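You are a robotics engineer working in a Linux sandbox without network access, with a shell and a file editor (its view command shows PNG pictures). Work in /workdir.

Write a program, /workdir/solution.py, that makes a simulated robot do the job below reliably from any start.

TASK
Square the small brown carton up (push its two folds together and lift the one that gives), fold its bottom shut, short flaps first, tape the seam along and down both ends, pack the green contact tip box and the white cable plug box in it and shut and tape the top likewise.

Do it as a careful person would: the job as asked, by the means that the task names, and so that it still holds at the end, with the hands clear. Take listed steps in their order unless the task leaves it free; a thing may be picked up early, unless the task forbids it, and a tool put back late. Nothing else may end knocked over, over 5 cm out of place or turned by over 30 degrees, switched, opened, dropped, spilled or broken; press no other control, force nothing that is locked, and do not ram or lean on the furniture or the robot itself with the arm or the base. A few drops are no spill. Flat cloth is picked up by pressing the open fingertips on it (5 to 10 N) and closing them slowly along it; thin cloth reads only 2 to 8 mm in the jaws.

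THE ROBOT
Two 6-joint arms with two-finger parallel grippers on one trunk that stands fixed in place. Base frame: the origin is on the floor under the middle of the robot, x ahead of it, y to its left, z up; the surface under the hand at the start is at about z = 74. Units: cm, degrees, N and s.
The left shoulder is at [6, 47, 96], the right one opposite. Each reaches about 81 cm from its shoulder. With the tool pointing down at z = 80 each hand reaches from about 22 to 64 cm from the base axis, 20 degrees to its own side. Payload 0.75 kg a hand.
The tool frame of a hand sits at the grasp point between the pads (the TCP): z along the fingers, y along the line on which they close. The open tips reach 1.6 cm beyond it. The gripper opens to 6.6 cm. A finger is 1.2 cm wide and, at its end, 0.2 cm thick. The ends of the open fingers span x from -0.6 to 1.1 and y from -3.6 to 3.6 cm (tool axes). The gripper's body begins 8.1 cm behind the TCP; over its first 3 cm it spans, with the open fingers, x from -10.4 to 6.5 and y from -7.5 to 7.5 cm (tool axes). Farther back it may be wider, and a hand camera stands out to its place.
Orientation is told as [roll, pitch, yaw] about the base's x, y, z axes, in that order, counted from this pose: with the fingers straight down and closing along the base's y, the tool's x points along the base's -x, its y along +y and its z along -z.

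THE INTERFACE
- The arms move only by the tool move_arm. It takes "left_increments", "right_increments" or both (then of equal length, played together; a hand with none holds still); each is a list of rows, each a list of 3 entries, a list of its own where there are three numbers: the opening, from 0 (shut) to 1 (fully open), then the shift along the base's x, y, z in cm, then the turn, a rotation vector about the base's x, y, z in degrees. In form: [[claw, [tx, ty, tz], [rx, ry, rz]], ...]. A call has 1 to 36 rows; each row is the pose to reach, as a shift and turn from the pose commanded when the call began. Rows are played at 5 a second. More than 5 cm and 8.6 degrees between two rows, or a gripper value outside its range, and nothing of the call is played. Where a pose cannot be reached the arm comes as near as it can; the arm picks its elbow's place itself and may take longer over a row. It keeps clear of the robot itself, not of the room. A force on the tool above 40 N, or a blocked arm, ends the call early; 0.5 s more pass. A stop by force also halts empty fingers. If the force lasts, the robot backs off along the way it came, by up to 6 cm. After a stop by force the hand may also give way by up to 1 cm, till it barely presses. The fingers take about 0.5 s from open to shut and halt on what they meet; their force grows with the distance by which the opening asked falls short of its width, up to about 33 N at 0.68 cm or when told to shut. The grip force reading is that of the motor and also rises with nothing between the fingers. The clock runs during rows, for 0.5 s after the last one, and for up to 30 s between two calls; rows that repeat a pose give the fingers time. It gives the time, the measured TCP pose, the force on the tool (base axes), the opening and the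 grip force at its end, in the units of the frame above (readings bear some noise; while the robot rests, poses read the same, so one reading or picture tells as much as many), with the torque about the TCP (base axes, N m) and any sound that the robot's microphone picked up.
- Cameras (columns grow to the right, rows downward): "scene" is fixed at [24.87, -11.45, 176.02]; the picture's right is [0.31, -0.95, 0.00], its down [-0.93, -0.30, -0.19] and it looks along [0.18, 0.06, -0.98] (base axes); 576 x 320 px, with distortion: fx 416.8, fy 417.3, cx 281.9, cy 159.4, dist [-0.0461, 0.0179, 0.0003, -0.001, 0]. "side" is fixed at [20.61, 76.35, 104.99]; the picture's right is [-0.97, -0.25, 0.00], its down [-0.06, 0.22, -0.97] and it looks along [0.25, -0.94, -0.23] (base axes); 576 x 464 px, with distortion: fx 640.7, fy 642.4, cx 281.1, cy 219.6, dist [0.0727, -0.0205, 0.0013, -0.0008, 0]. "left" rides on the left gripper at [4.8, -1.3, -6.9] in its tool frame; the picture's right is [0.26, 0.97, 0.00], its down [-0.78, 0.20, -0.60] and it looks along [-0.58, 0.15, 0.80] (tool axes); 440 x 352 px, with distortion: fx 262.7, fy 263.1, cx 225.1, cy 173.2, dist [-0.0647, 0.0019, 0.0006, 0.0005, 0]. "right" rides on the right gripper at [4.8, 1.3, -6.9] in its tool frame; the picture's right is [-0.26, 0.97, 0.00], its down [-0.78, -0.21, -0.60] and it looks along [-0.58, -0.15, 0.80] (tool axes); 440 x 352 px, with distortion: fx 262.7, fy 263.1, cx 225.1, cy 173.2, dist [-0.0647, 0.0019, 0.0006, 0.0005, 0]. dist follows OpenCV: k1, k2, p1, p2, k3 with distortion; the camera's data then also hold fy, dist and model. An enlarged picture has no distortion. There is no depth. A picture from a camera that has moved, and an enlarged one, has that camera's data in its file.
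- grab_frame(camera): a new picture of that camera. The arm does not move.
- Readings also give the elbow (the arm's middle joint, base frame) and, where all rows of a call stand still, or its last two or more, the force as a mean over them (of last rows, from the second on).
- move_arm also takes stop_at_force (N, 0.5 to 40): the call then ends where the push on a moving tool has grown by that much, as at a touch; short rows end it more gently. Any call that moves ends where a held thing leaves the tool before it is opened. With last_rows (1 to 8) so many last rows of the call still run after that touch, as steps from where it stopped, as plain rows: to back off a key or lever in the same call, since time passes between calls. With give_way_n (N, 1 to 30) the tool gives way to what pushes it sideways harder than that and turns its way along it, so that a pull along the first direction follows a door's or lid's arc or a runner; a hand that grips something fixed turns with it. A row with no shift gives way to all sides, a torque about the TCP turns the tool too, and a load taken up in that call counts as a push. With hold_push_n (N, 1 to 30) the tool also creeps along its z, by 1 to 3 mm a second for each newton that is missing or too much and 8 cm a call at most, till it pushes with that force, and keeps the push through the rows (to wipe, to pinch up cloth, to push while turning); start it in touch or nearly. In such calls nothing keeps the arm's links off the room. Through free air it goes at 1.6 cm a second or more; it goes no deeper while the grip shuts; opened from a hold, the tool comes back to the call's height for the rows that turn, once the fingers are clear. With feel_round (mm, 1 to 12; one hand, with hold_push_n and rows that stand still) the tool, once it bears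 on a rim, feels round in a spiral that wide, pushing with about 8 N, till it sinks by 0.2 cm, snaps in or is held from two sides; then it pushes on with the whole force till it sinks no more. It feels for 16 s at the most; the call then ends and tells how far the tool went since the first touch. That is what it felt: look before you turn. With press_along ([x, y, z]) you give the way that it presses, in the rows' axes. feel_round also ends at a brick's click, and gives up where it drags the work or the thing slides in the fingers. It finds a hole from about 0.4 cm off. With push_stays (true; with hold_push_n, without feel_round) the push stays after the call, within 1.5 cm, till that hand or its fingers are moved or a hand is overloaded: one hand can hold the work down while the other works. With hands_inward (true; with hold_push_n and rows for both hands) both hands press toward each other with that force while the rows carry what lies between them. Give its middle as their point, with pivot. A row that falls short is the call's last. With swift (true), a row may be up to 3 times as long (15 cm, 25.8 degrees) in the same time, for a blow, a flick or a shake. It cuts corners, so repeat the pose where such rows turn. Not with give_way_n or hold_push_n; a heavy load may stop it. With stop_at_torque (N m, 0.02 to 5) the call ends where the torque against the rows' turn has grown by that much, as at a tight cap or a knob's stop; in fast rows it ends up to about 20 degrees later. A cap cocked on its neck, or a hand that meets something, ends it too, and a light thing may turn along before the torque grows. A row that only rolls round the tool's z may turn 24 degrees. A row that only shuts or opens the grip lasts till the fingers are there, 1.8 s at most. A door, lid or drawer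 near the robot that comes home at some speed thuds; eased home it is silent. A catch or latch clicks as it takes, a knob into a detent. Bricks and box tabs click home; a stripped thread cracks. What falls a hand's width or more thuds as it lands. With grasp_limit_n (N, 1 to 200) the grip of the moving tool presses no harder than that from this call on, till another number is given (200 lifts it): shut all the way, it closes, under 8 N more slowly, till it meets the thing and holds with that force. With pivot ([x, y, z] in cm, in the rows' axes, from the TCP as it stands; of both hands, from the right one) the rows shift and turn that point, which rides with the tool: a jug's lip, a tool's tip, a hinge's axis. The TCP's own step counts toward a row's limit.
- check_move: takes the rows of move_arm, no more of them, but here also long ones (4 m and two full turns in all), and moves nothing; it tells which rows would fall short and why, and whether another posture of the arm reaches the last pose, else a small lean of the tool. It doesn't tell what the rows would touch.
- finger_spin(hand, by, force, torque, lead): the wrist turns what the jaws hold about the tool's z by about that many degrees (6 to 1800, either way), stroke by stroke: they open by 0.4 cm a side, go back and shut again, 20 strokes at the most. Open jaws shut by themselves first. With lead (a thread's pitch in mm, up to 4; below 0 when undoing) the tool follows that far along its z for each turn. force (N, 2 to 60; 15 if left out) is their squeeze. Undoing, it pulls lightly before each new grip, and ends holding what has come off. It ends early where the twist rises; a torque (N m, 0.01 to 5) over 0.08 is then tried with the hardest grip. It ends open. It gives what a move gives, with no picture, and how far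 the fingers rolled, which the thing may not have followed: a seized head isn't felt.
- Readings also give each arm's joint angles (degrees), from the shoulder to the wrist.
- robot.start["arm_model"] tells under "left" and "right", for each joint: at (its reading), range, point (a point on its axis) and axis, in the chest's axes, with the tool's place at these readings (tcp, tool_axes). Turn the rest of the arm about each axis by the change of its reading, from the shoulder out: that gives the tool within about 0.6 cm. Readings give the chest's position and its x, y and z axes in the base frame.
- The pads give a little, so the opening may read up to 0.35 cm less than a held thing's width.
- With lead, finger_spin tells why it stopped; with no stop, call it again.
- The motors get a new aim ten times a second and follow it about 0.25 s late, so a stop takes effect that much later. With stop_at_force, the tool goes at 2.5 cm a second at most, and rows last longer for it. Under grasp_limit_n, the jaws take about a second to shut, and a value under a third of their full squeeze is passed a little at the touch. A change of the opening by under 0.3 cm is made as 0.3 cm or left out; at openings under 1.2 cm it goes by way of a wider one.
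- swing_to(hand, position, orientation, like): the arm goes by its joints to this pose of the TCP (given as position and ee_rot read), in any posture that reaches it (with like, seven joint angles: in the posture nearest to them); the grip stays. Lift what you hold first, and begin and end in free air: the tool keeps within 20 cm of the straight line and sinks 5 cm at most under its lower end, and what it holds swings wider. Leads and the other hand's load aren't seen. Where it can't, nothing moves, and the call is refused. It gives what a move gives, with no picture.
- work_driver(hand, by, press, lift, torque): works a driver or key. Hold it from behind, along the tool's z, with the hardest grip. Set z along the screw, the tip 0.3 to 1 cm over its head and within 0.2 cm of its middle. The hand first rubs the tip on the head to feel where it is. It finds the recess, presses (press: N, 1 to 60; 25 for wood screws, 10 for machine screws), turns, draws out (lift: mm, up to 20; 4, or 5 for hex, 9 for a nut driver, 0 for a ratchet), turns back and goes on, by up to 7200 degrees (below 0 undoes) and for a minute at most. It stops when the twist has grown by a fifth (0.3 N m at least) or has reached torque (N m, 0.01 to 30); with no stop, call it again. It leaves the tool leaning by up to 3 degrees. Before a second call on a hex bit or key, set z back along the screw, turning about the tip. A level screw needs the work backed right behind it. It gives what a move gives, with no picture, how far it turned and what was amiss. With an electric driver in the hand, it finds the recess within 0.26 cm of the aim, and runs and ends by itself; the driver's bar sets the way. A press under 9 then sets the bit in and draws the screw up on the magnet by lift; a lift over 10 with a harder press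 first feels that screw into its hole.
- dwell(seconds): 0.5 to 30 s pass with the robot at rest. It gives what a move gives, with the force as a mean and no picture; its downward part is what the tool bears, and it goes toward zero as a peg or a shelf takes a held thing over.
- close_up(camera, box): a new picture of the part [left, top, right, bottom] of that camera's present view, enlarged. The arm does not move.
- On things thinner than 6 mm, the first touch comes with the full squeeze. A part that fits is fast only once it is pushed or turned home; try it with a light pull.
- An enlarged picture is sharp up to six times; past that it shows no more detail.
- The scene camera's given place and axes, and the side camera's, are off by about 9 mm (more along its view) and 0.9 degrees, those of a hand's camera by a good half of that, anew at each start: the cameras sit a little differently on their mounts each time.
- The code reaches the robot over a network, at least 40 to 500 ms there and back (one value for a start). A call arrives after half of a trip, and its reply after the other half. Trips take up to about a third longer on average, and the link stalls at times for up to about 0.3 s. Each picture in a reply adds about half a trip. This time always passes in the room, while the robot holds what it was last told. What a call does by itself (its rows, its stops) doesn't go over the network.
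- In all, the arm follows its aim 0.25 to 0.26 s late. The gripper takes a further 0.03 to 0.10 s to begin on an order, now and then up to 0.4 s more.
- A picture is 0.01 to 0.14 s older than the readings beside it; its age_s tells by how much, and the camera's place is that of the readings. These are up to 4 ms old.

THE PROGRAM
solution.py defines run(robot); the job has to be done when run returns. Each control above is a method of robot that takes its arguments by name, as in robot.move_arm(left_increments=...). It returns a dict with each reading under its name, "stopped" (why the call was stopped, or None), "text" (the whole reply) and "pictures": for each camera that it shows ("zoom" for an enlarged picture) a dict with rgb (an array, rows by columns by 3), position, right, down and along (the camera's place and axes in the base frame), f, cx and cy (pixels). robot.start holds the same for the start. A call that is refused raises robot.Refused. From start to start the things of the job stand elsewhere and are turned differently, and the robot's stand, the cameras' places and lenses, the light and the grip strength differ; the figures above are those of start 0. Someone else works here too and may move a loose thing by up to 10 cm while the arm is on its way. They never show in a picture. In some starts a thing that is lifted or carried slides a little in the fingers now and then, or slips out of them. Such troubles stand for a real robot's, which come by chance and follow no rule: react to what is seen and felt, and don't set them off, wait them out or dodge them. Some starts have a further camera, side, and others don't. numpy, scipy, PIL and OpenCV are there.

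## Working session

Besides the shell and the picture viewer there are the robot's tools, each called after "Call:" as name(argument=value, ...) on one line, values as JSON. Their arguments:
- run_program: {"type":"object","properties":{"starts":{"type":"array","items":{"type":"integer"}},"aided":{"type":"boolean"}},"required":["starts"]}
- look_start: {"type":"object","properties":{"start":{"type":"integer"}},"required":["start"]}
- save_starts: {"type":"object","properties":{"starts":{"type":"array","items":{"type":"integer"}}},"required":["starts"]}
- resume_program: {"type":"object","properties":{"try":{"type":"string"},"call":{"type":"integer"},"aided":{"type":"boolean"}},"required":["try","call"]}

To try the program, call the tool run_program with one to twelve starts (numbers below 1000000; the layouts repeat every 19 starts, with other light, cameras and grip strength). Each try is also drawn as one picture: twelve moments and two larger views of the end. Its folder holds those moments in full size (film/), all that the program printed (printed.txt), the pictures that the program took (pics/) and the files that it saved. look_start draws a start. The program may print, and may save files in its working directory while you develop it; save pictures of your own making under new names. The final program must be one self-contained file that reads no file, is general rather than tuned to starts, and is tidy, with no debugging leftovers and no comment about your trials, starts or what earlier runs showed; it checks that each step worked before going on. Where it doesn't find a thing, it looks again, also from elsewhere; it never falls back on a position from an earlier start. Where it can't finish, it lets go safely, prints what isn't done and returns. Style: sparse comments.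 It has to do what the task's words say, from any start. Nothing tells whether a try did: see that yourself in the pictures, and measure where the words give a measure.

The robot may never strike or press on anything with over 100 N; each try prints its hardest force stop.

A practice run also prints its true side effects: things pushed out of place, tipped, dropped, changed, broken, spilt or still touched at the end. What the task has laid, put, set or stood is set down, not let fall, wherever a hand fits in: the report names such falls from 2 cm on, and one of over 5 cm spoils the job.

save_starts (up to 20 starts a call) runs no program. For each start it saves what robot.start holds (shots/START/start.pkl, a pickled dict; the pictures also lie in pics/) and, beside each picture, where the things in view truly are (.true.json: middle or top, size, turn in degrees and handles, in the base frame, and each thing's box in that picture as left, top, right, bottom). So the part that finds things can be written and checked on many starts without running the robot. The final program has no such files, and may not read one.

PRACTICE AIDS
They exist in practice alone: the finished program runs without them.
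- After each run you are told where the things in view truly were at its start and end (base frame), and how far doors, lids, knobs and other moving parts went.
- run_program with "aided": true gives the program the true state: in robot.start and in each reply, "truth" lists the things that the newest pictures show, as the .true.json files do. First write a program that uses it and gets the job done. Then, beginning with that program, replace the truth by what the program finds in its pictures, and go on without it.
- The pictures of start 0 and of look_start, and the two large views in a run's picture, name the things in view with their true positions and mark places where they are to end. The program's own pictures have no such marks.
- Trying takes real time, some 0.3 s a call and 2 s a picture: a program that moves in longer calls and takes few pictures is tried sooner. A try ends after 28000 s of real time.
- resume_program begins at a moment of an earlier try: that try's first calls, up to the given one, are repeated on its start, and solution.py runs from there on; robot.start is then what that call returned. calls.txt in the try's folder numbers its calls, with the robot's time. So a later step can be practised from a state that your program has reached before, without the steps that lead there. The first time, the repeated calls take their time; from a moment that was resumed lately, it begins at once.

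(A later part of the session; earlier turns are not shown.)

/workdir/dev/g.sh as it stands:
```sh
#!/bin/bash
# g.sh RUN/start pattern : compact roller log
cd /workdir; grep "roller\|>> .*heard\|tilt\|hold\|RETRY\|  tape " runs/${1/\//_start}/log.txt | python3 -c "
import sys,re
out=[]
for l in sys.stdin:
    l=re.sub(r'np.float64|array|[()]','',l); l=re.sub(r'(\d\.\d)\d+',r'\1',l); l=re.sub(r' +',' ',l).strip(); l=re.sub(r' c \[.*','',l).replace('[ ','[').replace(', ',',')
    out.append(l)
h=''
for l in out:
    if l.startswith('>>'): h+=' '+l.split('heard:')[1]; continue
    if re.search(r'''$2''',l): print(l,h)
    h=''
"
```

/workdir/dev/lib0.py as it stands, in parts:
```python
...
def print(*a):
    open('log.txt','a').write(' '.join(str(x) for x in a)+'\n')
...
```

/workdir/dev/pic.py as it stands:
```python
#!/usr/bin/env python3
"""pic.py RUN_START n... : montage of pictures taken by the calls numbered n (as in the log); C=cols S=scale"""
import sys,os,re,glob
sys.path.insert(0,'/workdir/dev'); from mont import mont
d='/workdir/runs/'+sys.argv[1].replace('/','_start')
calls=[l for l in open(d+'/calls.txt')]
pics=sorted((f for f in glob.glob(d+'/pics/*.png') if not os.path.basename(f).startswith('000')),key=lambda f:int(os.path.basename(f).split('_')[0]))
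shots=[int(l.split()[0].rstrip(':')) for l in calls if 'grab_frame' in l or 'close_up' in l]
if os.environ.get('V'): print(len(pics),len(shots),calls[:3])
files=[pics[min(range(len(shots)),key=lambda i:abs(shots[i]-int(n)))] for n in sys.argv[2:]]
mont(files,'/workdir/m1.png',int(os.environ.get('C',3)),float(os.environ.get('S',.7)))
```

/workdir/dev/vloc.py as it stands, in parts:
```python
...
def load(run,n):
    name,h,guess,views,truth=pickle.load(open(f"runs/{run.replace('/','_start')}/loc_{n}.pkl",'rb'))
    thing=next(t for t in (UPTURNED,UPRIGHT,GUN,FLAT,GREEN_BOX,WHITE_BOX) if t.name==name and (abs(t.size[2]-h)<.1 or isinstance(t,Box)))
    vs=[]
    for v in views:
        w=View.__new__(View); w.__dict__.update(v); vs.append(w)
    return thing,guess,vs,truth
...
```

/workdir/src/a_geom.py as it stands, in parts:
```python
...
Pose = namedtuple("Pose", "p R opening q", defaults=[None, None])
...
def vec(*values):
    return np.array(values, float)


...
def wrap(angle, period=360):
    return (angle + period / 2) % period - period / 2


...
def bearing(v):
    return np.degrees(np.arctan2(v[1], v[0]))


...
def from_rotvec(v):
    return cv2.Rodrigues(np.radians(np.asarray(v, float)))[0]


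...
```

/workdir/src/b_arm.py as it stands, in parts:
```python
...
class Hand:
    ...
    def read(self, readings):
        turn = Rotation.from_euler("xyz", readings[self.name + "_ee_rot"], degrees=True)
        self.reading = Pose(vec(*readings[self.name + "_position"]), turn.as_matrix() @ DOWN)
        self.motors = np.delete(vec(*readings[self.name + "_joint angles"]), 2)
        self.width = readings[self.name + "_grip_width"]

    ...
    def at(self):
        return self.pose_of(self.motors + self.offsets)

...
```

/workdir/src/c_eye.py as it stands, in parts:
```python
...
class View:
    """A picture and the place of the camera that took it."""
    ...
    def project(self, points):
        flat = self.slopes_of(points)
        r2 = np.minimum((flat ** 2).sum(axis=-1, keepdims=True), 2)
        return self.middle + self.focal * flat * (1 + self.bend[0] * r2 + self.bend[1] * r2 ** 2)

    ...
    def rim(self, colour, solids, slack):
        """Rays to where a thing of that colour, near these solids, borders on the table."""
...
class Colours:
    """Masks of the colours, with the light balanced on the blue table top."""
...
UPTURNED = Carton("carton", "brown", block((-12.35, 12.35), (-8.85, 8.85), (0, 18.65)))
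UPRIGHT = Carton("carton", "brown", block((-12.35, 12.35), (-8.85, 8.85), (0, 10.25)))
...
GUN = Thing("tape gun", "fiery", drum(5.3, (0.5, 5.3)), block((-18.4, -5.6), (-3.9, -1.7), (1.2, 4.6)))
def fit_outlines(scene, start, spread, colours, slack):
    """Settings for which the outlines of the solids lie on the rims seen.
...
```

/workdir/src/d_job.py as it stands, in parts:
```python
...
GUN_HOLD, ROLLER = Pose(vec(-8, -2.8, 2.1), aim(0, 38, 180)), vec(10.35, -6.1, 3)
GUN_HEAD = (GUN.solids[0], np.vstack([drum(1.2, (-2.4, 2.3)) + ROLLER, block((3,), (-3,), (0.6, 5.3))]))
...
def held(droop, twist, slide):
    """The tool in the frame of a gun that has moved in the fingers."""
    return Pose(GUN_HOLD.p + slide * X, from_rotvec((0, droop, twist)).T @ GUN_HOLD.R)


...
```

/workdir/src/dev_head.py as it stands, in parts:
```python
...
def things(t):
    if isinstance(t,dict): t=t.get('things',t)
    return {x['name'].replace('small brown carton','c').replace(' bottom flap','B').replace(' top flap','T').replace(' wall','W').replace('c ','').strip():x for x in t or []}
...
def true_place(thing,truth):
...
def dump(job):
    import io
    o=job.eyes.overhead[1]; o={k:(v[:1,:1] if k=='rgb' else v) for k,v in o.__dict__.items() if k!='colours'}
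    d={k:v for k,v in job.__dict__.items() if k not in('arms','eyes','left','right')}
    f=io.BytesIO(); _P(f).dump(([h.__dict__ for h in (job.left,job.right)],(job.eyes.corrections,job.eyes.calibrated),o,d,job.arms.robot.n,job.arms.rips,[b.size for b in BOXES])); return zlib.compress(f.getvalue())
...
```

```bash
cd /workdir && grep -n "1686\|1687\|1688\|1689\|1690" runs/096_start6/calls.txt | head; C=3 S=1 dev/pic.py 096/6 1683 1686 1687 1697 1726 1727; grep "MARK" runs/096_start6/log.txt; awk '/^MARK pack/{f=1} f' runs/096_start6/log.txt | grep "stopped" | cut -c1-120
```

```text
957:957 1689.8 s move_arm
1686:1686 3098.1 s grab_frame
1687:1687 3098.2 s close_up
1688:1688 3101.8 s move_arm
1689:1689 3104.0 s move_arm
1690:1690 3106.1 s move_arm
MARK survey 45
MARK clear_boxes 73
MARK square_up 182
MARK stand_up 236
MARK shut_flaps 346
MARK tape 1464
MARK turn_upright 1513
MARK pack 1569
  >> 1622 stopped in row 2 (right hand): the force on the tool passed its limit at 42 N (the readings are from after the
  RETRY the arm was stopped: stopped in row 2 (right hand): the force on the tool passed its limit at 42 N (the readings
  >> 1688 stopped in row 15 (left hand): the force on the tool passed its limit at 40 N (the readings are from after the
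  RETRY the arm was stopped: stopped in row 15 (left hand): the force on the tool passed its limit at 40 N (the readings
  >> 1728 stopped in row 15 (left hand): the force on the tool passed its limit at 40 N (the readings are from after the
  RETRY the arm was stopped: stopped in row 15 (left hand): the force on the tool passed its limit at 40 N (the readings
  >> 1765 stopped in row 14 (left hand): the force on the tool passed its limit at 40 N (the readings are from after the
  RETRY the arm was stopped: stopped in row 14 (left hand): the force on the tool passed its limit at 40 N (the readings
  >> 1801 stopped in row 15 (left hand): the force on the tool passed its limit at 40 N (the readings are from after the
  RETRY the arm was stopped: stopped in row 15 (left hand): the force on the tool passed its limit at 40 N (the readings
  >> 1839 stopped in row 15 (left hand): the force on the tool passed its limit at 40 N (the readings are from after the
FAILED the arm was stopped: stopped in row 15 (left hand): the force on the tool passed its limit at 40 N (the readings 
```

View /workdir/m1.png

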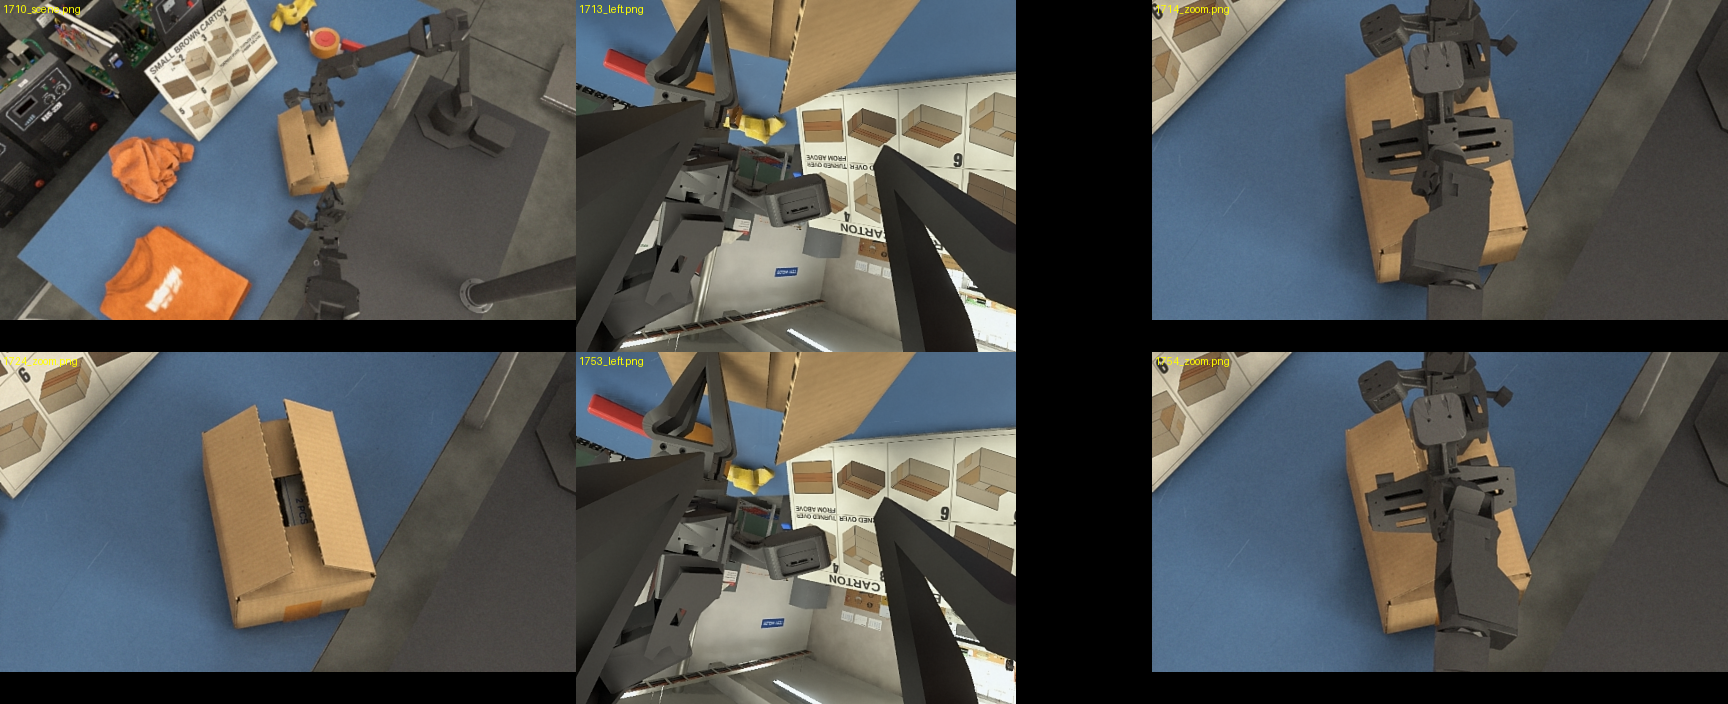

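```bash
cd /workdir && sed -n 1,22p runs/096_start13/log.txt | cut -c1-170; grep -n "  tape \[" runs/096_start13/log.txt | head -4; grep -B1 "  tape \[" runs/096_start13/log.txt | head -2 | cut -c1-100;  ls runs/096_start13/film | head -20
```

```text
  see 5 flat  2 [ 49.1 -29.  -82.8] [-0.4  1.1 -0.8]
  see 7 white 2 [ 55.    3.2 -81.7] [ 0.   0.7 -0.7]
  see 9 green 2 [37.1 -2.1 65.9] [-0.   1.  -1.1]
  cal True 15 [ 1.03  0.33 -0.6  -2.07  0.74  1.14] [ 0.72 -0.16  0.39 -2.81 -0.21 -1.22]
  see 42 tape  2 [ 51.7 -68.4  -9.1] 
MARK survey 45
  lay 26.33 [ 44.   -13.09 -90.  ] [ 39. -15. -68.] [ 39.    -3.11 -80.  ]
  see 47 white 1 None near [ 55.   2. -81.] 
  see 48 white 2 [ 54.9   2.4 -80.5] [-0.1 -0.1  0.5]
   53 gripped 5.47 l[ 0.13 -0.09  0.17] r[ 0.07 -0.1   0.11] 
  see 59 white 1 None near [ 55.  11. -60.] 
  see 60 white 2 [ 56.6  10.9 -63.9] [ 0.3 -0.1 -4.9]
  see 62 green 1 [37.  -3.  66.9] [-0.1  0.1 -0.1]
   67 gripped 4.97 l[-0.34 -0.31  0.69] r[ 0.13 -0.1   0.14] 
  see 73 green 1 [ 32.   14.1 -42.3] [-0.1  0.  -0.3]
MARK clear_boxes 75
  see 77 flat  2 [ 49.3 -30.2 -82.    1.1] [-0.2 -0.1  0. ]
  see 80 flat  2 [ 49.3 -30.2 -82.1   1.8] [-0.2 -0.1 -0.1]
   84 drag l[-0.3  -0.36 -0.15] r[ 0.52 -0.3   0.28] 
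  see 86 flat  1 [ 44.7 -13.3 -88.6   2.3] [-0.2 -0.  -0.6]
  see 90 flat  3 [ 44.7 -13.3 -88.6   1.3] [-0.2  0.  -0.6]
   98 2  F l[ 1. 10.  7.] r[  0. -10.  -3.] l[ 0.08 -0.53  0.16] r[ 0.09  0.22 -0.25] W2.0 c:[44.9, -12.6, 74.2] y-89.0 t0
148:  tape [-0.    0.    0.02  0.04  0.07  0.09  0.12  0.14  0.16  0.18  0.2   0.22]
149:  tape [0.25 0.26 0.27]
150:  tape [-0. -0. -0.]
161:  tape [-0.    0.    0.02  0.04  0.07  0.09  0.12  0.14  0.16  0.18  0.2   0.22]
  see 398 carto 1 [ 38.7 -16.3 -47.7   1.5  90.   90.   90. ] [-0.2 -0.4  0.3]
  tape [-0.    0.    0.02  0.04  0.07  0.09  0.12  0.14  0.16  0.18  0.2   0.22]
00_0s.png
01_6150s.png
02_6323s.png
03_6483s.png
04_6496s.png
05_6514s.png
06_6656s.png
07_6663s.png
08_6670s.png
09_6677s.png
10_6688s.png
11_6774s.png
```

View /workdir/runs/096_start13/film.png

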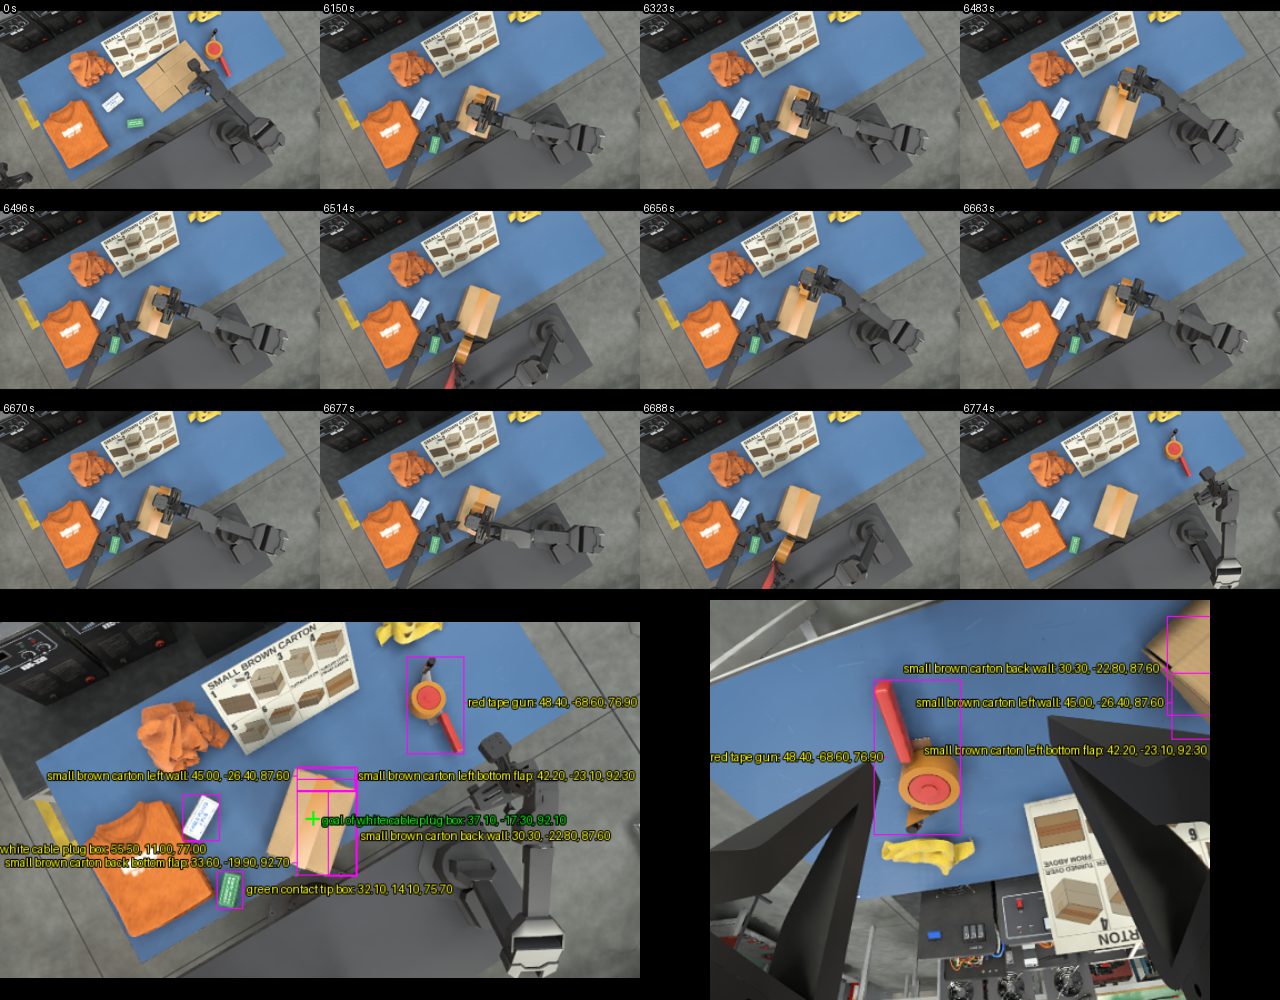

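```bash
cd /workdir && dev/g.sh 096/13 '^[0-9]+ -13\.5,-(0|4)|tape|hold' | sed -n '1,32p' | cut -c1-150
```

```text
hold [13.2 0.0 0.2] [0.8 1. 1.5] 0.5 
hold [14.4 -0.5 -0.0] [0.3 0.8 0.7] 0.8 
371 -13.5,-0.3,0.0,[0.,0.,0.] roller [-13.6 -1.9 -1.5] dev [-0. 14. -1.] e [0.3 -0.2 -0.8] w 2.2 
373 -13.5,-0.3,0.3,[0.2,0.1,0.5] roller [-13.6 -1.7 -1.4] dev [-1. 14. -3.] e [0.4 -0.2 -0.8] w 2.2 
377 -13.5,-4.4,0.8,[0.1,0.1,0.7] roller [-13.6 -1.7 -5.3] dev [-1. 14. -5.] e [0.5 -0.4 -0.3] w 2.3 
379 -13.5,-4.4,0.8,[0.1,0.1,0.5] roller [-13.7 -1.7 -5.5] dev [-1. 14. -5.] e [0.4 -0.4 -0.2] w 2.3 
tape [-0. 0. 0.0 0.0 0.0 0.0 0.1 0.1 0.1 0.1 0.2 0.2] 
tape [0.2 0.2 0.2] 
tape [-0. -0. -0.] 
hold [5.5 -0.0 0.0] [0.4 1. 2. ] 0.5 
hold [7.7 -0.1 -0.5 ] [0.4 0.9 0.7] 0.5 
hold [9.1 -0.4 -0.1] [0.3 0.6 1.5] 0.8 
RETRY the tape gun does not sit well in the hand tape>lay_tape>bring_gun 
tape [-0. 0. 0.0 0.0 0.0 0.0 0.1 0.1 0.1 0.1 0.2 0.2] 
tape [0.2 0.2 0.2] 
tape [-0. -0. 0.] 
hold [10.9 0.0 0.4] [0.7 1. 1.8] 0.5 
hold [13.2 -0.4 0.0] [0.3 0.9 0.7] 0.8 
506 -13.5,-0.3,0.6,[0.,0.,0.] roller [-13.6 -0.8 -2.1] dev [-1. 12. -3.] e [0.3 -0.3 -0.8] w 2.2   rip
508 -13.5,-0.3,1.4,[0.1,0.1,0.5] roller [-13.6 -0.9 -2.2] dev [-0. 12. -6.] e [0. -0.1 -0.9] w 2.3   rip
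512 -13.5,-4.4,1.4,[0.1,0. ,0.6] roller [-13.6 -0.7 -5.8] dev [-0. 12. -5.] e [0.2 -0.3 -0.2] w 2.3   rip
514 -13.5,-4.4,1.4,[0. ,0. ,0.6] roller [-13.6 -0.7 -5.7] dev [-0. 12. -5.] e [0.2 -0.3 -0.3] w 2.3 
tape [-0.0 0. 0.0 0.0 0.0 0.0 0.1 0.1 0.1 0.1 0.2 0.2] 
tape [0.2 0.2] 
tape [0.3 0.3] 
hold [9.7 0.0 0.3] [0.6 1. 1.8] 0.5 
hold [11.6 -0.2 -0.4] [0.3 0.9 0.8 ] 0.8 
601 -13.5,-4.4 roller [-17. -1.2 -4.5] dev [-0. 9. 1.] e [-0.2 -0.1 0.3] w 2.2 
tape [-0.0 0. 0.0 0.0 0.0 0.0 0.1 0.1 0.1 0.1 0.2 0.2]   snap
tape [0.2 0.2] 
tape [0.3 0.3] 
hold [13.3 0.0 0.0] [0.7 1. 1.5] 0.5 
```

```bash
cd /workdir && sed -n '398,412p' runs/096_start13/calls.txt; C=3 S=1 dev/pic.py 096/13 399 402 406
```

```text
398 723.0 s close_up
399 723.4 s close_up
400 728.5 s move_arm
401 728.7 s grab_frame
402 733.8 s move_arm
403 741.0 s move_arm
404 741.3 s grab_frame
405 748.5 s move_arm
406 756.5 s move_arm
407 759.4 s move_arm
408 759.7 s grab_frame
409 760.9 s move_arm
410 762.9 s move_arm
411 763.2 s grab_frame
412 765.1 s move_arm
```

View /workdir/m1.png

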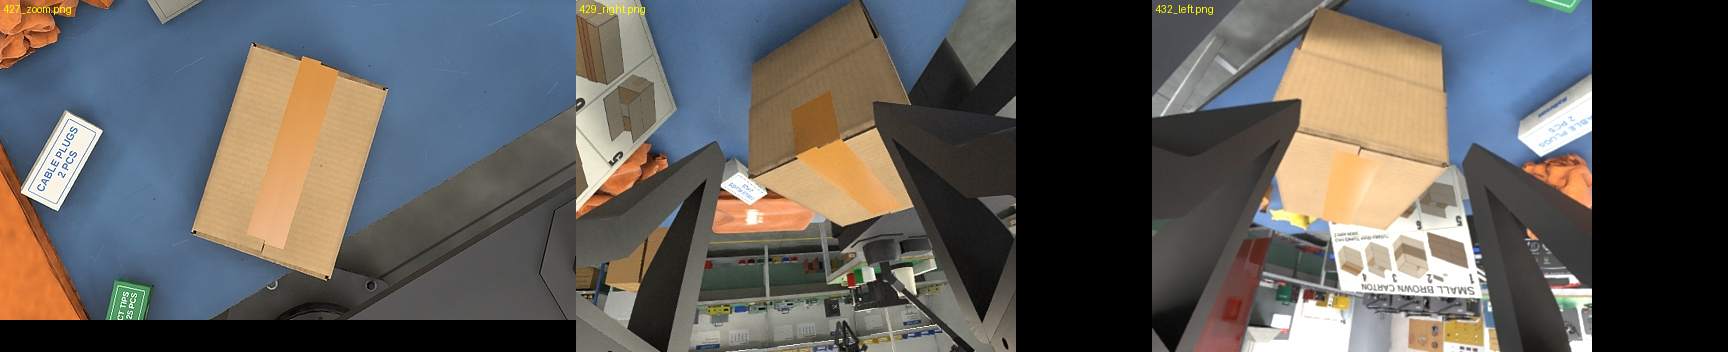

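```bash
cd /workdir && cat > dev/vgun.py <<'EOF'
import sys,pickle,glob,os
os.chdir('/workdir')
exec(''.join(open(f).read() for f in sorted(glob.glob('src/[a-z]_*.py'))+['src/dev_head.py']))
def log(*a): print(*a)
def true_dev(tool,truth):
    g=things(truth).get('red tape gun')
    if not g or 'centre' not in g: return None
    C=vec(*g['centre']); H=vec(*g['handles'][0]); G=tool.R@GUN_HOLD.R.T; d=vec(9.35,1.65,0.1)
    def f(x):
        M=Rotation.from_rotvec(x).as_matrix()@G; e=[*((M@d-(C-H))/0.06),(np.degrees(np.arccos(M[2,2]))-g['tilt'])/0.4,*(G.T@x/vec(.02,.2,.2))]
        e.append(np.hypot(M[0,0],M[1,0])*wrap(bearing(M[:,0])-g['yaw'])/0.4); return e
    x=least_squares(f,np.zeros(3)).x; M=Rotation.from_rotvec(x).as_matrix()@G
    return G.T@np.degrees(x), H+M@vec(23.15,-3.3,0)
def cases(pat='096_start*'):
    for f in sorted(glob.glob(f'runs/{pat}/gun_*.pkl'),key=lambda f:(f.split('/')[1],int(f.split('_')[-1][:-4]))):
        z,tool,truth,place=pickle.load(open(f,'rb')); v=View.__new__(View); v.__dict__.update(z['zoom'])
        yield f.split('/')[1][4:]+':'+f.split('_')[-1][:-4],v,Pose(*tool),truth
def draw(view,solids,rays=None,col=(255,255,255)):
    im=view.rgb.copy()
    for c in solids: cv2.polylines(im,[cv2.convexHull(view.project(c).astype(np.int32))],True,col,1)
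    if rays is not None:
        for p in view.middle+view.focal*rays: cv2.circle(im,tuple(p.astype(int)),2,(0,255,0),-1)
    return im
def sheet(ims,cols,s=.7):
    ims=[cv2.resize(i,(int(576*s),int(320*s)),interpolation=cv2.INTER_AREA) for i in ims]
    while len(ims)%cols: ims.append(ims[0]*0)
    cv2.imwrite('m1.png',np.vstack([np.hstack(ims[i:i+cols]) for i in range(0,len(ims),cols)])[...,::-1])
EOF
cat > /tmp/t2.py <<'EOF'
exec(open('/workdir/dev/vgun.py').read())
Colours.warm=property(lambda s:(s.warmth>0.15))
from collections import Counter
n=Counter(); ims=[]
for name,view,tool,truth in cases():
    st=name.split(':')[0]; n[st]+=1
    if n[st]>3: continue
    def head(x,S): return [tool.p + (c - held(*x).p) @ held(*x).R @ tool.R.T for c in S]
    t=true_dev(tool,truth); out=[]
    for S,col in ((GUN_HEAD,'orange'),((*GUN_HEAD,GUN.solids[1]),'warm')):
        x,u,f=fit_outlines(lambda x:([view],[head(x,S)]),vec(9,0,0),vec(6,1,2),[col],3)
        r=tool.p+(ROLLER-held(*x).p)@held(*x).R@tool.R.T
        out.append(f'{x.round(1)} {u.round(1)} {f:.2f} err{(r-t[1]).round(1) if t else None}')
    print(name,t and t[0].round(),*out,sep=' | ')
    if st in('start5','start13','start2','start7'): ims.append(draw(view,head(x,S),view.rim(col,head(x,S),1.5)))
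sheet(ims,3,1)
EOF
python3 /tmp/t2.py
```

```text
start0:452 | [-0.  1. -0.] | [ 0.9  0.1 -0.2] [0.3 1.  0.3] 0.75 err[-0.6 -0.6 -0.4] | [ 0.8 -2.   0.4] [0.1 0.3 0. ] 0.91 err[-0.8 -0.3  0.5]
start0:756 | [-0.  4. -0.] | [ 2.8 -0.1 -0.5] [0.2 1.  0.4] 0.75 err[-0.7 -0.6 -0.3] | [ 2.8 -0.1 -0.5] [0.2 1.  0.4] 0.68 err[-0.7 -0.5 -0.4]
start13:313 | [-0. 14.  1.] | [13.2  0.   0.2] [0.8 1.  1.5] 0.50 err[-0.7 -0.7 -0.1] | [14.7 -0.1 -0.4] [0.2 0.3 0.1] 0.94 err[-0.4 -0.2 -0.7]
start13:315 | [-0. 14.  1.] | [14.5 -0.5 -0. ] [0.3 0.9 0.7] 0.89 err[-0.5 -0.2 -0.3] | [15.2 -0.6  0.1] [0.2 0.5 0.3] 0.87 err[-0.4 -0.  -0.2]
start13:417 | [-0. 11.  1.] | [ 5.6 -0.   0.1] [0.4 1.  2. ] 0.50 err[-1.3 -1.3  0.3] | [ 9.5 -0.4 -0.4] [0.2 0.3 0.1] 0.59 err[-0.6 -0.2 -0.2]
start2:316 | [-0. 12.  0.] | [12.1 -0.1 -0.8] [0.2 1.  0.2] 0.92 err[-0.9 -0.3 -0.3] | [11.6 -0.3 -0.8] [0.2 1.  0.2] 0.81 err[-1.1 -0.3 -0.3]
start2:419 | [-0. 11.  1.] | [10.7 -0.1 -0.6] [0.2 1.  0.2] 0.69 err[-1.  -0.2 -0.2] | [10.2 -0.1 -0.6] [0.2 1.  0.2] 0.59 err[-1.1 -0.3 -0.3]
start2:484 | [-0. 12.  0.] | [12.2 -0.1 -0.3] [0.2 1.  0.2] 0.92 err[-0.9 -0.2 -0.3] | [12.3 -0.3 -0.3] [0.2 1.  0.2] 0.90 err[-0.9 -0.2 -0.3]
start4:293 | [-1. 12.  1.] | [11.4 -0.2 -1.2] [0.2 1.  0.2] 0.83 err[-0.9 -0.7 -0.4] | [11.3 -0.3 -1.2] [0.2 1.  0.2] 0.71 err[-1.  -0.7 -0.4]
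start4:402 | [-1. 12.  1.] | [11.3 -0.2 -0.7] [0.2 1.  0.2] 0.77 err[-1.  -0.6 -0.3] | [10.7 -0.1 -0.7] [0.2 1.  0.2] 0.74 err[-1.2 -0.7 -0.3]
start5:319 | [ 0. 13.  0.] | [9. 0. 0.] [6. 1. 2.] 0.00 err[-1.2 -1.   0.2] | [12.1  0.1 -0.6] [0.1 0.4 0.2] 0.68 err[-0.5 -0.2 -0.4]
start5:321 | [-0. 12.  1.] | [12.3 -0.   0.1] [0.7 1.  2. ] 0.50 err[-0.4 -0.1  0.4] | [12.2 -0.2 -0.2] [0.2 0.3 0.3] 0.62 err[-0.5 -0.   0.1]
start5:323 | [-0. 13.  1.] | [9. 0. 0.] [6. 1. 2.] 0.00 err[-1.4 -0.8  0.2] | [13.  -0.1  1.3] [0.7 0.4 1. ] 0.60 err[-0.5  0.1  1.4]
start6:361 | [-1. 13.  1.] | [12.6 -0.3 -0.1] [0.3 0.9 0.2] 0.77 err[-0.1 -0.2 -0.4] | [12.5 -0.5 -0.1] [0.3 0.9 0.2] 0.72 err[-0.2 -0.2 -0.4]
start6:462 | [-1. 12.  0.] | [11.4 -0.5 -1.2] [0.3 0.9 0.2] 0.79 err[-0.  -0.3 -0.3] | [11.3 -0.7 -1.2] [0.3 0.9 0.2] 0.74 err[-0.1 -0.3 -0.3]
start6:525 | [-0. 14.  0.] | [14.3  0.3 -0.6] [0.3 0.9 0.2] 0.77 err[ 0.1 -0.4 -0.6] | [14.1  0.2 -0.6] [0.3 0.9 0.2] 0.74 err[ 0.  -0.4 -0.6]
start7:336 | [0. 7. 0.] | [ 7.  -0.4 -0.6] [0.7 0.8 0.3] 0.64 err[-0.8 -0.5 -0.6] | [ 6.7 -0.6 -0.6] [0.5 0.7 0.2] 0.72 err[-0.9 -0.6 -0.5]
start7:443 | [-0.  5.  1.] | [ 4.  -0.7 -0.8] [0.4 0.8 0.2] 0.64 err[-1.  -0.5 -0.4] | [ 3.7 -1.  -0.6] [0.6 0.7 0.2] 0.67 err[-1.1 -0.5 -0.2]
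start7:733 | [-0.  2.  0.] | [ 4.2 -0.1  0.9] [0.6 1.  0.4] 0.50 err[ 0.4 -0.3  0.7] | [ 2.4 -1.3 -0.2] [0.3 0.3 0.1] 0.76 err[-0.6 -0.2 -0.1]
```

View /workdir/m1.png

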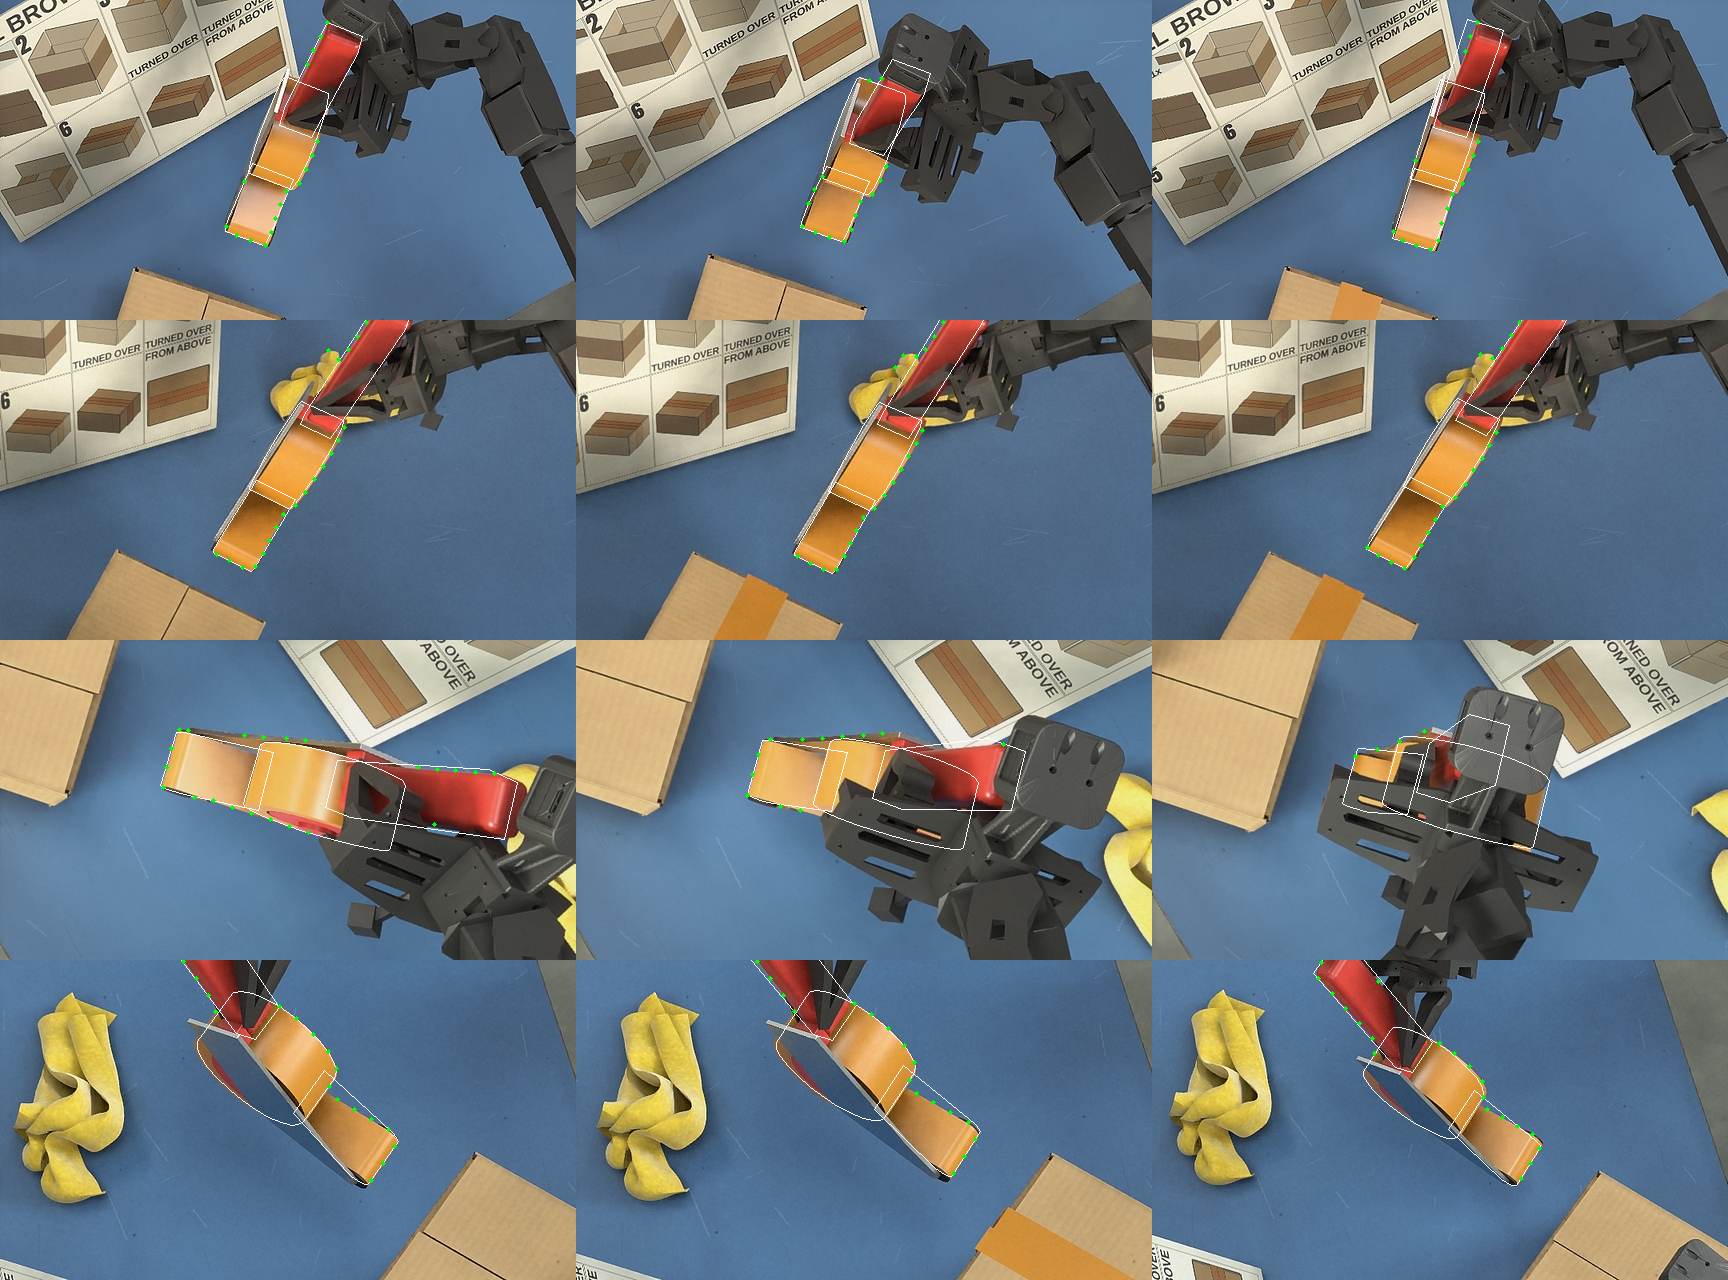

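```bash
cd /workdir && cat > /tmp/t3.py <<'EOF'
import sys
sys.argv=sys.argv[:1]+sys.argv[1:]
__name__='x'
exec(open('/workdir/dev/vloc.py').read())
from multiprocessing import Pool
_ci=Colours.__init__
MODE=0
def ci(self,rgb):
    _ci(self,rgb)
    if MODE: self.blue=self.blue|((np.abs(self.warmth)<0.09)&(self.light>MODE))
Colours.__init__=ci
files=[]
for s in (0,2,3,4,5,6,7,9,11,13):
    fs=sorted(glob.glob(f'runs/096_start{s}/loc_*.pkl'),key=lambda f:int(f.split('_')[-1][:-4]))
    k=0
    for f in fs:
        d=pickle.load(open(f,'rb'))
        if d[0]=='carton':
            t=true_place(UPTURNED if d[1]>15 else UPRIGHT,d[4])
            if t is not None and np.linalg.norm(t[:2]-d[2][:2])<4 and abs(wrap(t[2]-d[2][2],180))<12 and abs(d[2][3])<15 and (k<22 or d[1]<15):
                files.append((f'096/{s}',int(f.split('_')[-1][:-4]))); k+=1
def one(a):
    global MODE
    out=[]
    for MODE in (0,1000,85,100):
        thing,guess,vs,truth=load(*a); t=true_place(thing,truth)
        spread=vec(3,3,12,12,12,12,12)
        if MODE:
            guess[4:]=[min((0,40,90),key=lambda n:abs(n-g)) for g in guess[4:]]
            spread[4:]=np.where(guess[4:]==40,12,3)
        p,u,f=fit_outlines(lambda x:(vs,[thing.at(x)]),guess,spread,[thing.colour],3)
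        T=things(truth); W=[T[n]['now'] if n!='backW' else 180-T[n]['now'] for n in ('leftW','rightW','backW') if n in T] or [np.nan]
        out.append([*(p[:2]-t[:2]),wrap(p[2]-t[2],180),abs(p[3])-abs(90-W[0]),u[:2].max(),u[2],f])
    return out
R=np.array(Pool(8).map(one,files)); pickle.dump((files,R),open('/tmp/t3.pkl','wb'))
print(len(files))
for m in range(4):
    r=R[:,m]; ok=(r[:,6]>.7)&(r[:,4]<.2)&(r[:,5]<1.5); e=np.hypot(r[:,0],r[:,1])
    print(m,'None',(~ok).sum(),'lowfit',(r[:,6]<=.7).sum(),'pos',np.percentile(e[ok],[50,90,99,100]),'yaw',np.percentile(abs(r[ok,2]),[50,90,99,100]),'skew',np.nanpercentile(abs(r[ok,3]),[50,90,99,100]),'fit',np.percentile(r[:,6],[5,25,50]))
for a,r in zip(files,R):
    if np.hypot(*r[2,:2])>1.0 or r[2,6]<.7 or r[2,4]>.2 or abs(r[2,3])>4: print(a,r[0],r[2])
EOF
nproc; time python3 /tmp/t3.py
```

```text
2Traceback (most recent call last):
  File "/tmp/t3.py", line 35, in <module>
    R=np.array(Pool(8).map(one,files)); pickle.dump((files,R),open('/tmp/t3.pkl','wb'))
               ~~~~~~~~~~~^^^^^^^^^^^
    return self._map_async(func, iterable, mapstar, chunksize).get()
           ~~~~~~~~~~~~~~~~~~~~~~~~~~~~~~~~~~~~~~~~~~~~~~~~~~~~~~~^^
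    raise self._value
    put(task)
    ~~~^^^^^^
    self._send_bytes(_ForkingPickler.dumps(obj))
                     ~~~~~~~~~~~~~~~~~~~~~^^^^^
    cls(buf, protocol).dump(obj)
    ~~~~~~~~~~~~~~~~~~~~~~~^^^^^
_pickle.PicklingError: Can't pickle <function one at 0x7fac90a937e0>: import of module 'x' failed

real	0m2.380s
user	0m1.003s
sys	0m0.773s
```

```bash
cd /workdir && sed -i 's/Pool(8).map(one,files)/list(map(one,files))/' /tmp/t3.py && time python3 /tmp/t3.py
```

```text
297
0 None 13 lowfit 2 pos [0.42 0.69 1.88 2.38] yaw [0.41 0.88 1.46 1.66] skew [ 0.27  1.12  9.42 11.09] fit [0.83 0.95 0.98]
1 None 7 lowfit 3 pos [0.43 0.68 1.71 1.93] yaw [0.41 0.87 1.3  1.66] skew [ 0.26  1.13  7.31 11.46] fit [0.84 0.95 0.98]
2 None 15 lowfit 14 pos [0.42 0.72 1.71 2.68] yaw [0.42 0.84 1.22 3.54] skew [ 0.33  1.1   7.27 15.75] fit [0.7  0.84 0.95]
3 None 7 lowfit 6 pos [0.42 0.7  1.36 1.97] yaw [0.43 0.89 1.24 3.39] skew [ 0.28  1.09  4.7  10.79] fit [0.77 0.88 0.96]
('096/0', 432) [-0.47 -0.01  0.24  3.52  0.11  0.25  0.96] [-0.44 -0.03  0.12  1.44  0.09  0.21  0.7 ]
('096/0', 570) [-0.03 -0.31 -0.65 -1.06  0.02  0.13  0.84] [ 0.02 -0.33 -1.07 -0.99  0.02  0.11  0.67]
('096/0', 736) [-0.3  -0.11 -0.26  0.17  0.05  0.27  0.96] [-0.29 -0.11 -0.45  0.37  0.05  0.22  0.63]
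('096/2', 297) [-0.48 -0.18 -0.26 -0.15  0.04  0.17  0.95] [-0.49 -0.18 -0.25 -0.36  0.04  0.17  0.69]
('096/5', 266) [-0.53 -0.41 -1.5   1.3   0.04  0.31  0.86] [-0.58 -0.43 -1.59  1.35  0.04  0.18  0.68]
('096/5', 269) [-0.52 -0.4  -1.46  1.1   0.04  0.32  0.93] [-0.52 -0.4  -1.27  0.85  0.04  0.25  0.68]
('096/5', 315) [-0.26 -0.31  0.76 -0.07  0.04  0.35  0.73] [ 0.07 -0.04 -2.01  0.1   0.04  0.29  0.64]
('096/5', 368) [-0.31 -0.32  0.99  0.01  0.04  0.37  0.76] [-0.   -0.07 -1.9  -0.16  0.04  0.37  0.69]
('096/5', 426) [-0.4  -0.25  0.14  0.08  0.04  0.37  0.76] [-0.07  0.01 -2.68 -0.47  0.04  0.33  0.68]
('096/6', 1574) [ 0.01 -0.61 -0.4   0.01  0.05  0.17  0.89] [ 0.09 -1.02 -0.6   2.35  0.06  0.15  0.69]
('096/7', 243) [ 0.35 -1.96  0.13  9.96  0.08  0.26  0.71] [ 0.31 -1.98  0.19  9.44  0.09  0.21  0.66]
('096/7', 248) [ 0.3  -1.89 -0.61  8.81  0.09  0.27  0.81] [ 0.58 -2.62 -0.36 15.75  0.09  0.24  0.77]
('096/7', 250) [ 0.5  -2.33  0.35  9.68  0.12  0.3   0.72] [ 0.41 -2.08  0.5   8.68  0.12  0.23  0.72]
('096/11', 295) [ 0.32 -0.06  0.44 -0.47  0.04  0.24  0.72] [ 0.33 -0.06  0.64 -0.43  0.03  0.21  0.69]
('096/11', 297) [ 0.57 -0.02  0.65  0.69  0.05  0.25  0.64] [0.56 0.03 0.71 1.09 0.04 0.23 0.68]
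('096/13', 175) [ 0.31 -1.26 -0.54 -0.16  0.12  0.26  0.98] [ 0.64 -1.15 -0.42  0.15  0.13  0.23  0.98]
('096/13', 178) [-0.33 -1.84 -0.5   0.23  0.04  0.23  0.95] [ 0.1  -1.71 -0.41 -0.12  0.13  0.22  0.93]
('096/13', 181) [-0.13 -1.42 -0.42  0.25  0.04  0.23  0.93] [-0.27 -1.03 -0.46 -3.63  0.04  0.22  0.8 ]
('096/13', 207) [ 0.42 -0.66 -0.1   0.23  0.12  0.21  0.99] [ 1.04 -0.48 -0.2   0.06  0.03  0.21  0.98]
('096/13', 226) [ 0.43 -0.78 -0.09 -0.05  0.12  0.29  0.97] [-0.08 -0.92 -0.07  0.03  0.3   0.28  0.97]
('096/13', 228) [-0.25 -0.8  -0.04 -0.07  0.12  0.26  0.98] [ 0.23 -1.69 -0.02 -0.12  0.12  0.25  0.98]
('096/13', 285) [-0.86  0.41  0.35 -0.99  0.42  0.36  0.95] [-1.38  0.97  0.34 13.63  0.09  0.38  0.72]
real	2m0.278s
user	1m53.477s
sys	0m4.472s
```

```bash
cd /workdir && python3 - <<'EOF'
import pickle,numpy as np
np.set_printoptions(precision=2,suppress=True,linewidth=200)
files,R=pickle.load(open('/tmp/t3.pkl','rb'))
for a,r in zip(files,R):
    r=r[1]
    if np.hypot(*r[:2])>1.0 or r[6]<.7 or r[4]>.2 or abs(r[3])>3: print(a,r)
EOF
dev/vloc.py 096/7:243 096/11:297 096/13:178 096/13:285
```

```text
('096/0', 432) [-0.48 -0.    0.24  3.67  0.1   0.25  0.96]
('096/5', 200) [-0.21 -1.04  0.87 -0.18  0.04  0.22  0.9 ]
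('096/5', 298) [-0.56  0.21  1.12 11.46  0.09  0.32  0.88]
('096/6', 341) [-0.1   0.15 -0.37  3.6   0.08  0.19  0.95]
('096/7', 243) [ 0.34 -1.9   0.27 10.2   0.08  0.27  0.71]
('096/7', 248) [ 0.28 -1.75 -0.35  9.36  0.12  0.31  0.75]
('096/7', 250) [ 0.39 -2.05  0.3   7.57  0.09  0.28  0.69]
('096/9', 206) [-0.65 -0.12  0.17 -0.19  0.29  0.44  0.97]
('096/9', 210) [-0.66 -0.07  0.13 -0.22  0.27  0.39  0.98]
('096/11', 297) [ 0.57 -0.02  0.65  0.7   0.05  0.25  0.64]
('096/11', 370) [ 0.82  0.55 -3.28  0.42  0.05  0.33  0.67]
('096/13', 175) [ 0.03 -1.33 -0.57 -0.26  0.09  0.25  0.98]
('096/13', 178) [ 0.01 -1.73 -0.43  0.28  0.12  0.23  0.95]
('096/13', 181) [-0.3  -1.   -0.45 -3.42  0.05  0.22  0.85]
('096/13', 207) [ 1.04 -0.47 -0.17  0.17  0.03  0.22  0.99]
('096/13', 228) [ 0.23 -1.69 -0.03 -0.12  0.12  0.25  0.98]
('096/13', 285) [-0.86  0.41  0.35 -0.99  0.42  0.36  0.95]
('096/13', 291) [-0.86  0.39  0.45  0.65  0.39  0.38  0.95]
096/7:243 [ 36.8 -11.5 -70.1 -11.7   0.    1.3   4.7] [ 36.8 -11.4 -69.9 -12.1   0.    1.5   6.7] [0.04 0.08 0.26 0.64 1.28 0.92 0.96] 0.71 [ 36.44  -9.47 110.  ]
096/11:297 [ 39.  -16.  -48.   -0.1  36.9  38.   90. ] [ 39.6 -16.  -47.3  -1.2  35.   39.6  90. ] [ 0.05  0.05  0.25  0.62 11.69  1.53 12.  ] 0.64 [ 39.   -15.96 132.  ]
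096/13:178 [ 38.6 -14.8 -67.5   4.7   0.    0.    0. ] [ 37.9 -15.3 -67.5   5.1  -4.5   0.  -10.4] [ 0.04  0.04  0.23  0.42  0.34 12.    0.4 ] 0.95 [ 38.25 -13.5  113.  ]
096/13:285 [ 39.1 -16.1 -48.6  -0.6  39.   90.   90. ] [ 38.3 -15.5 -47.7   0.1  39.   90.   90.1] [ 0.38  0.42  0.36 11.8  12.   12.   12.  ] 0.95 [ 39.14 -15.88 132.  ]
```

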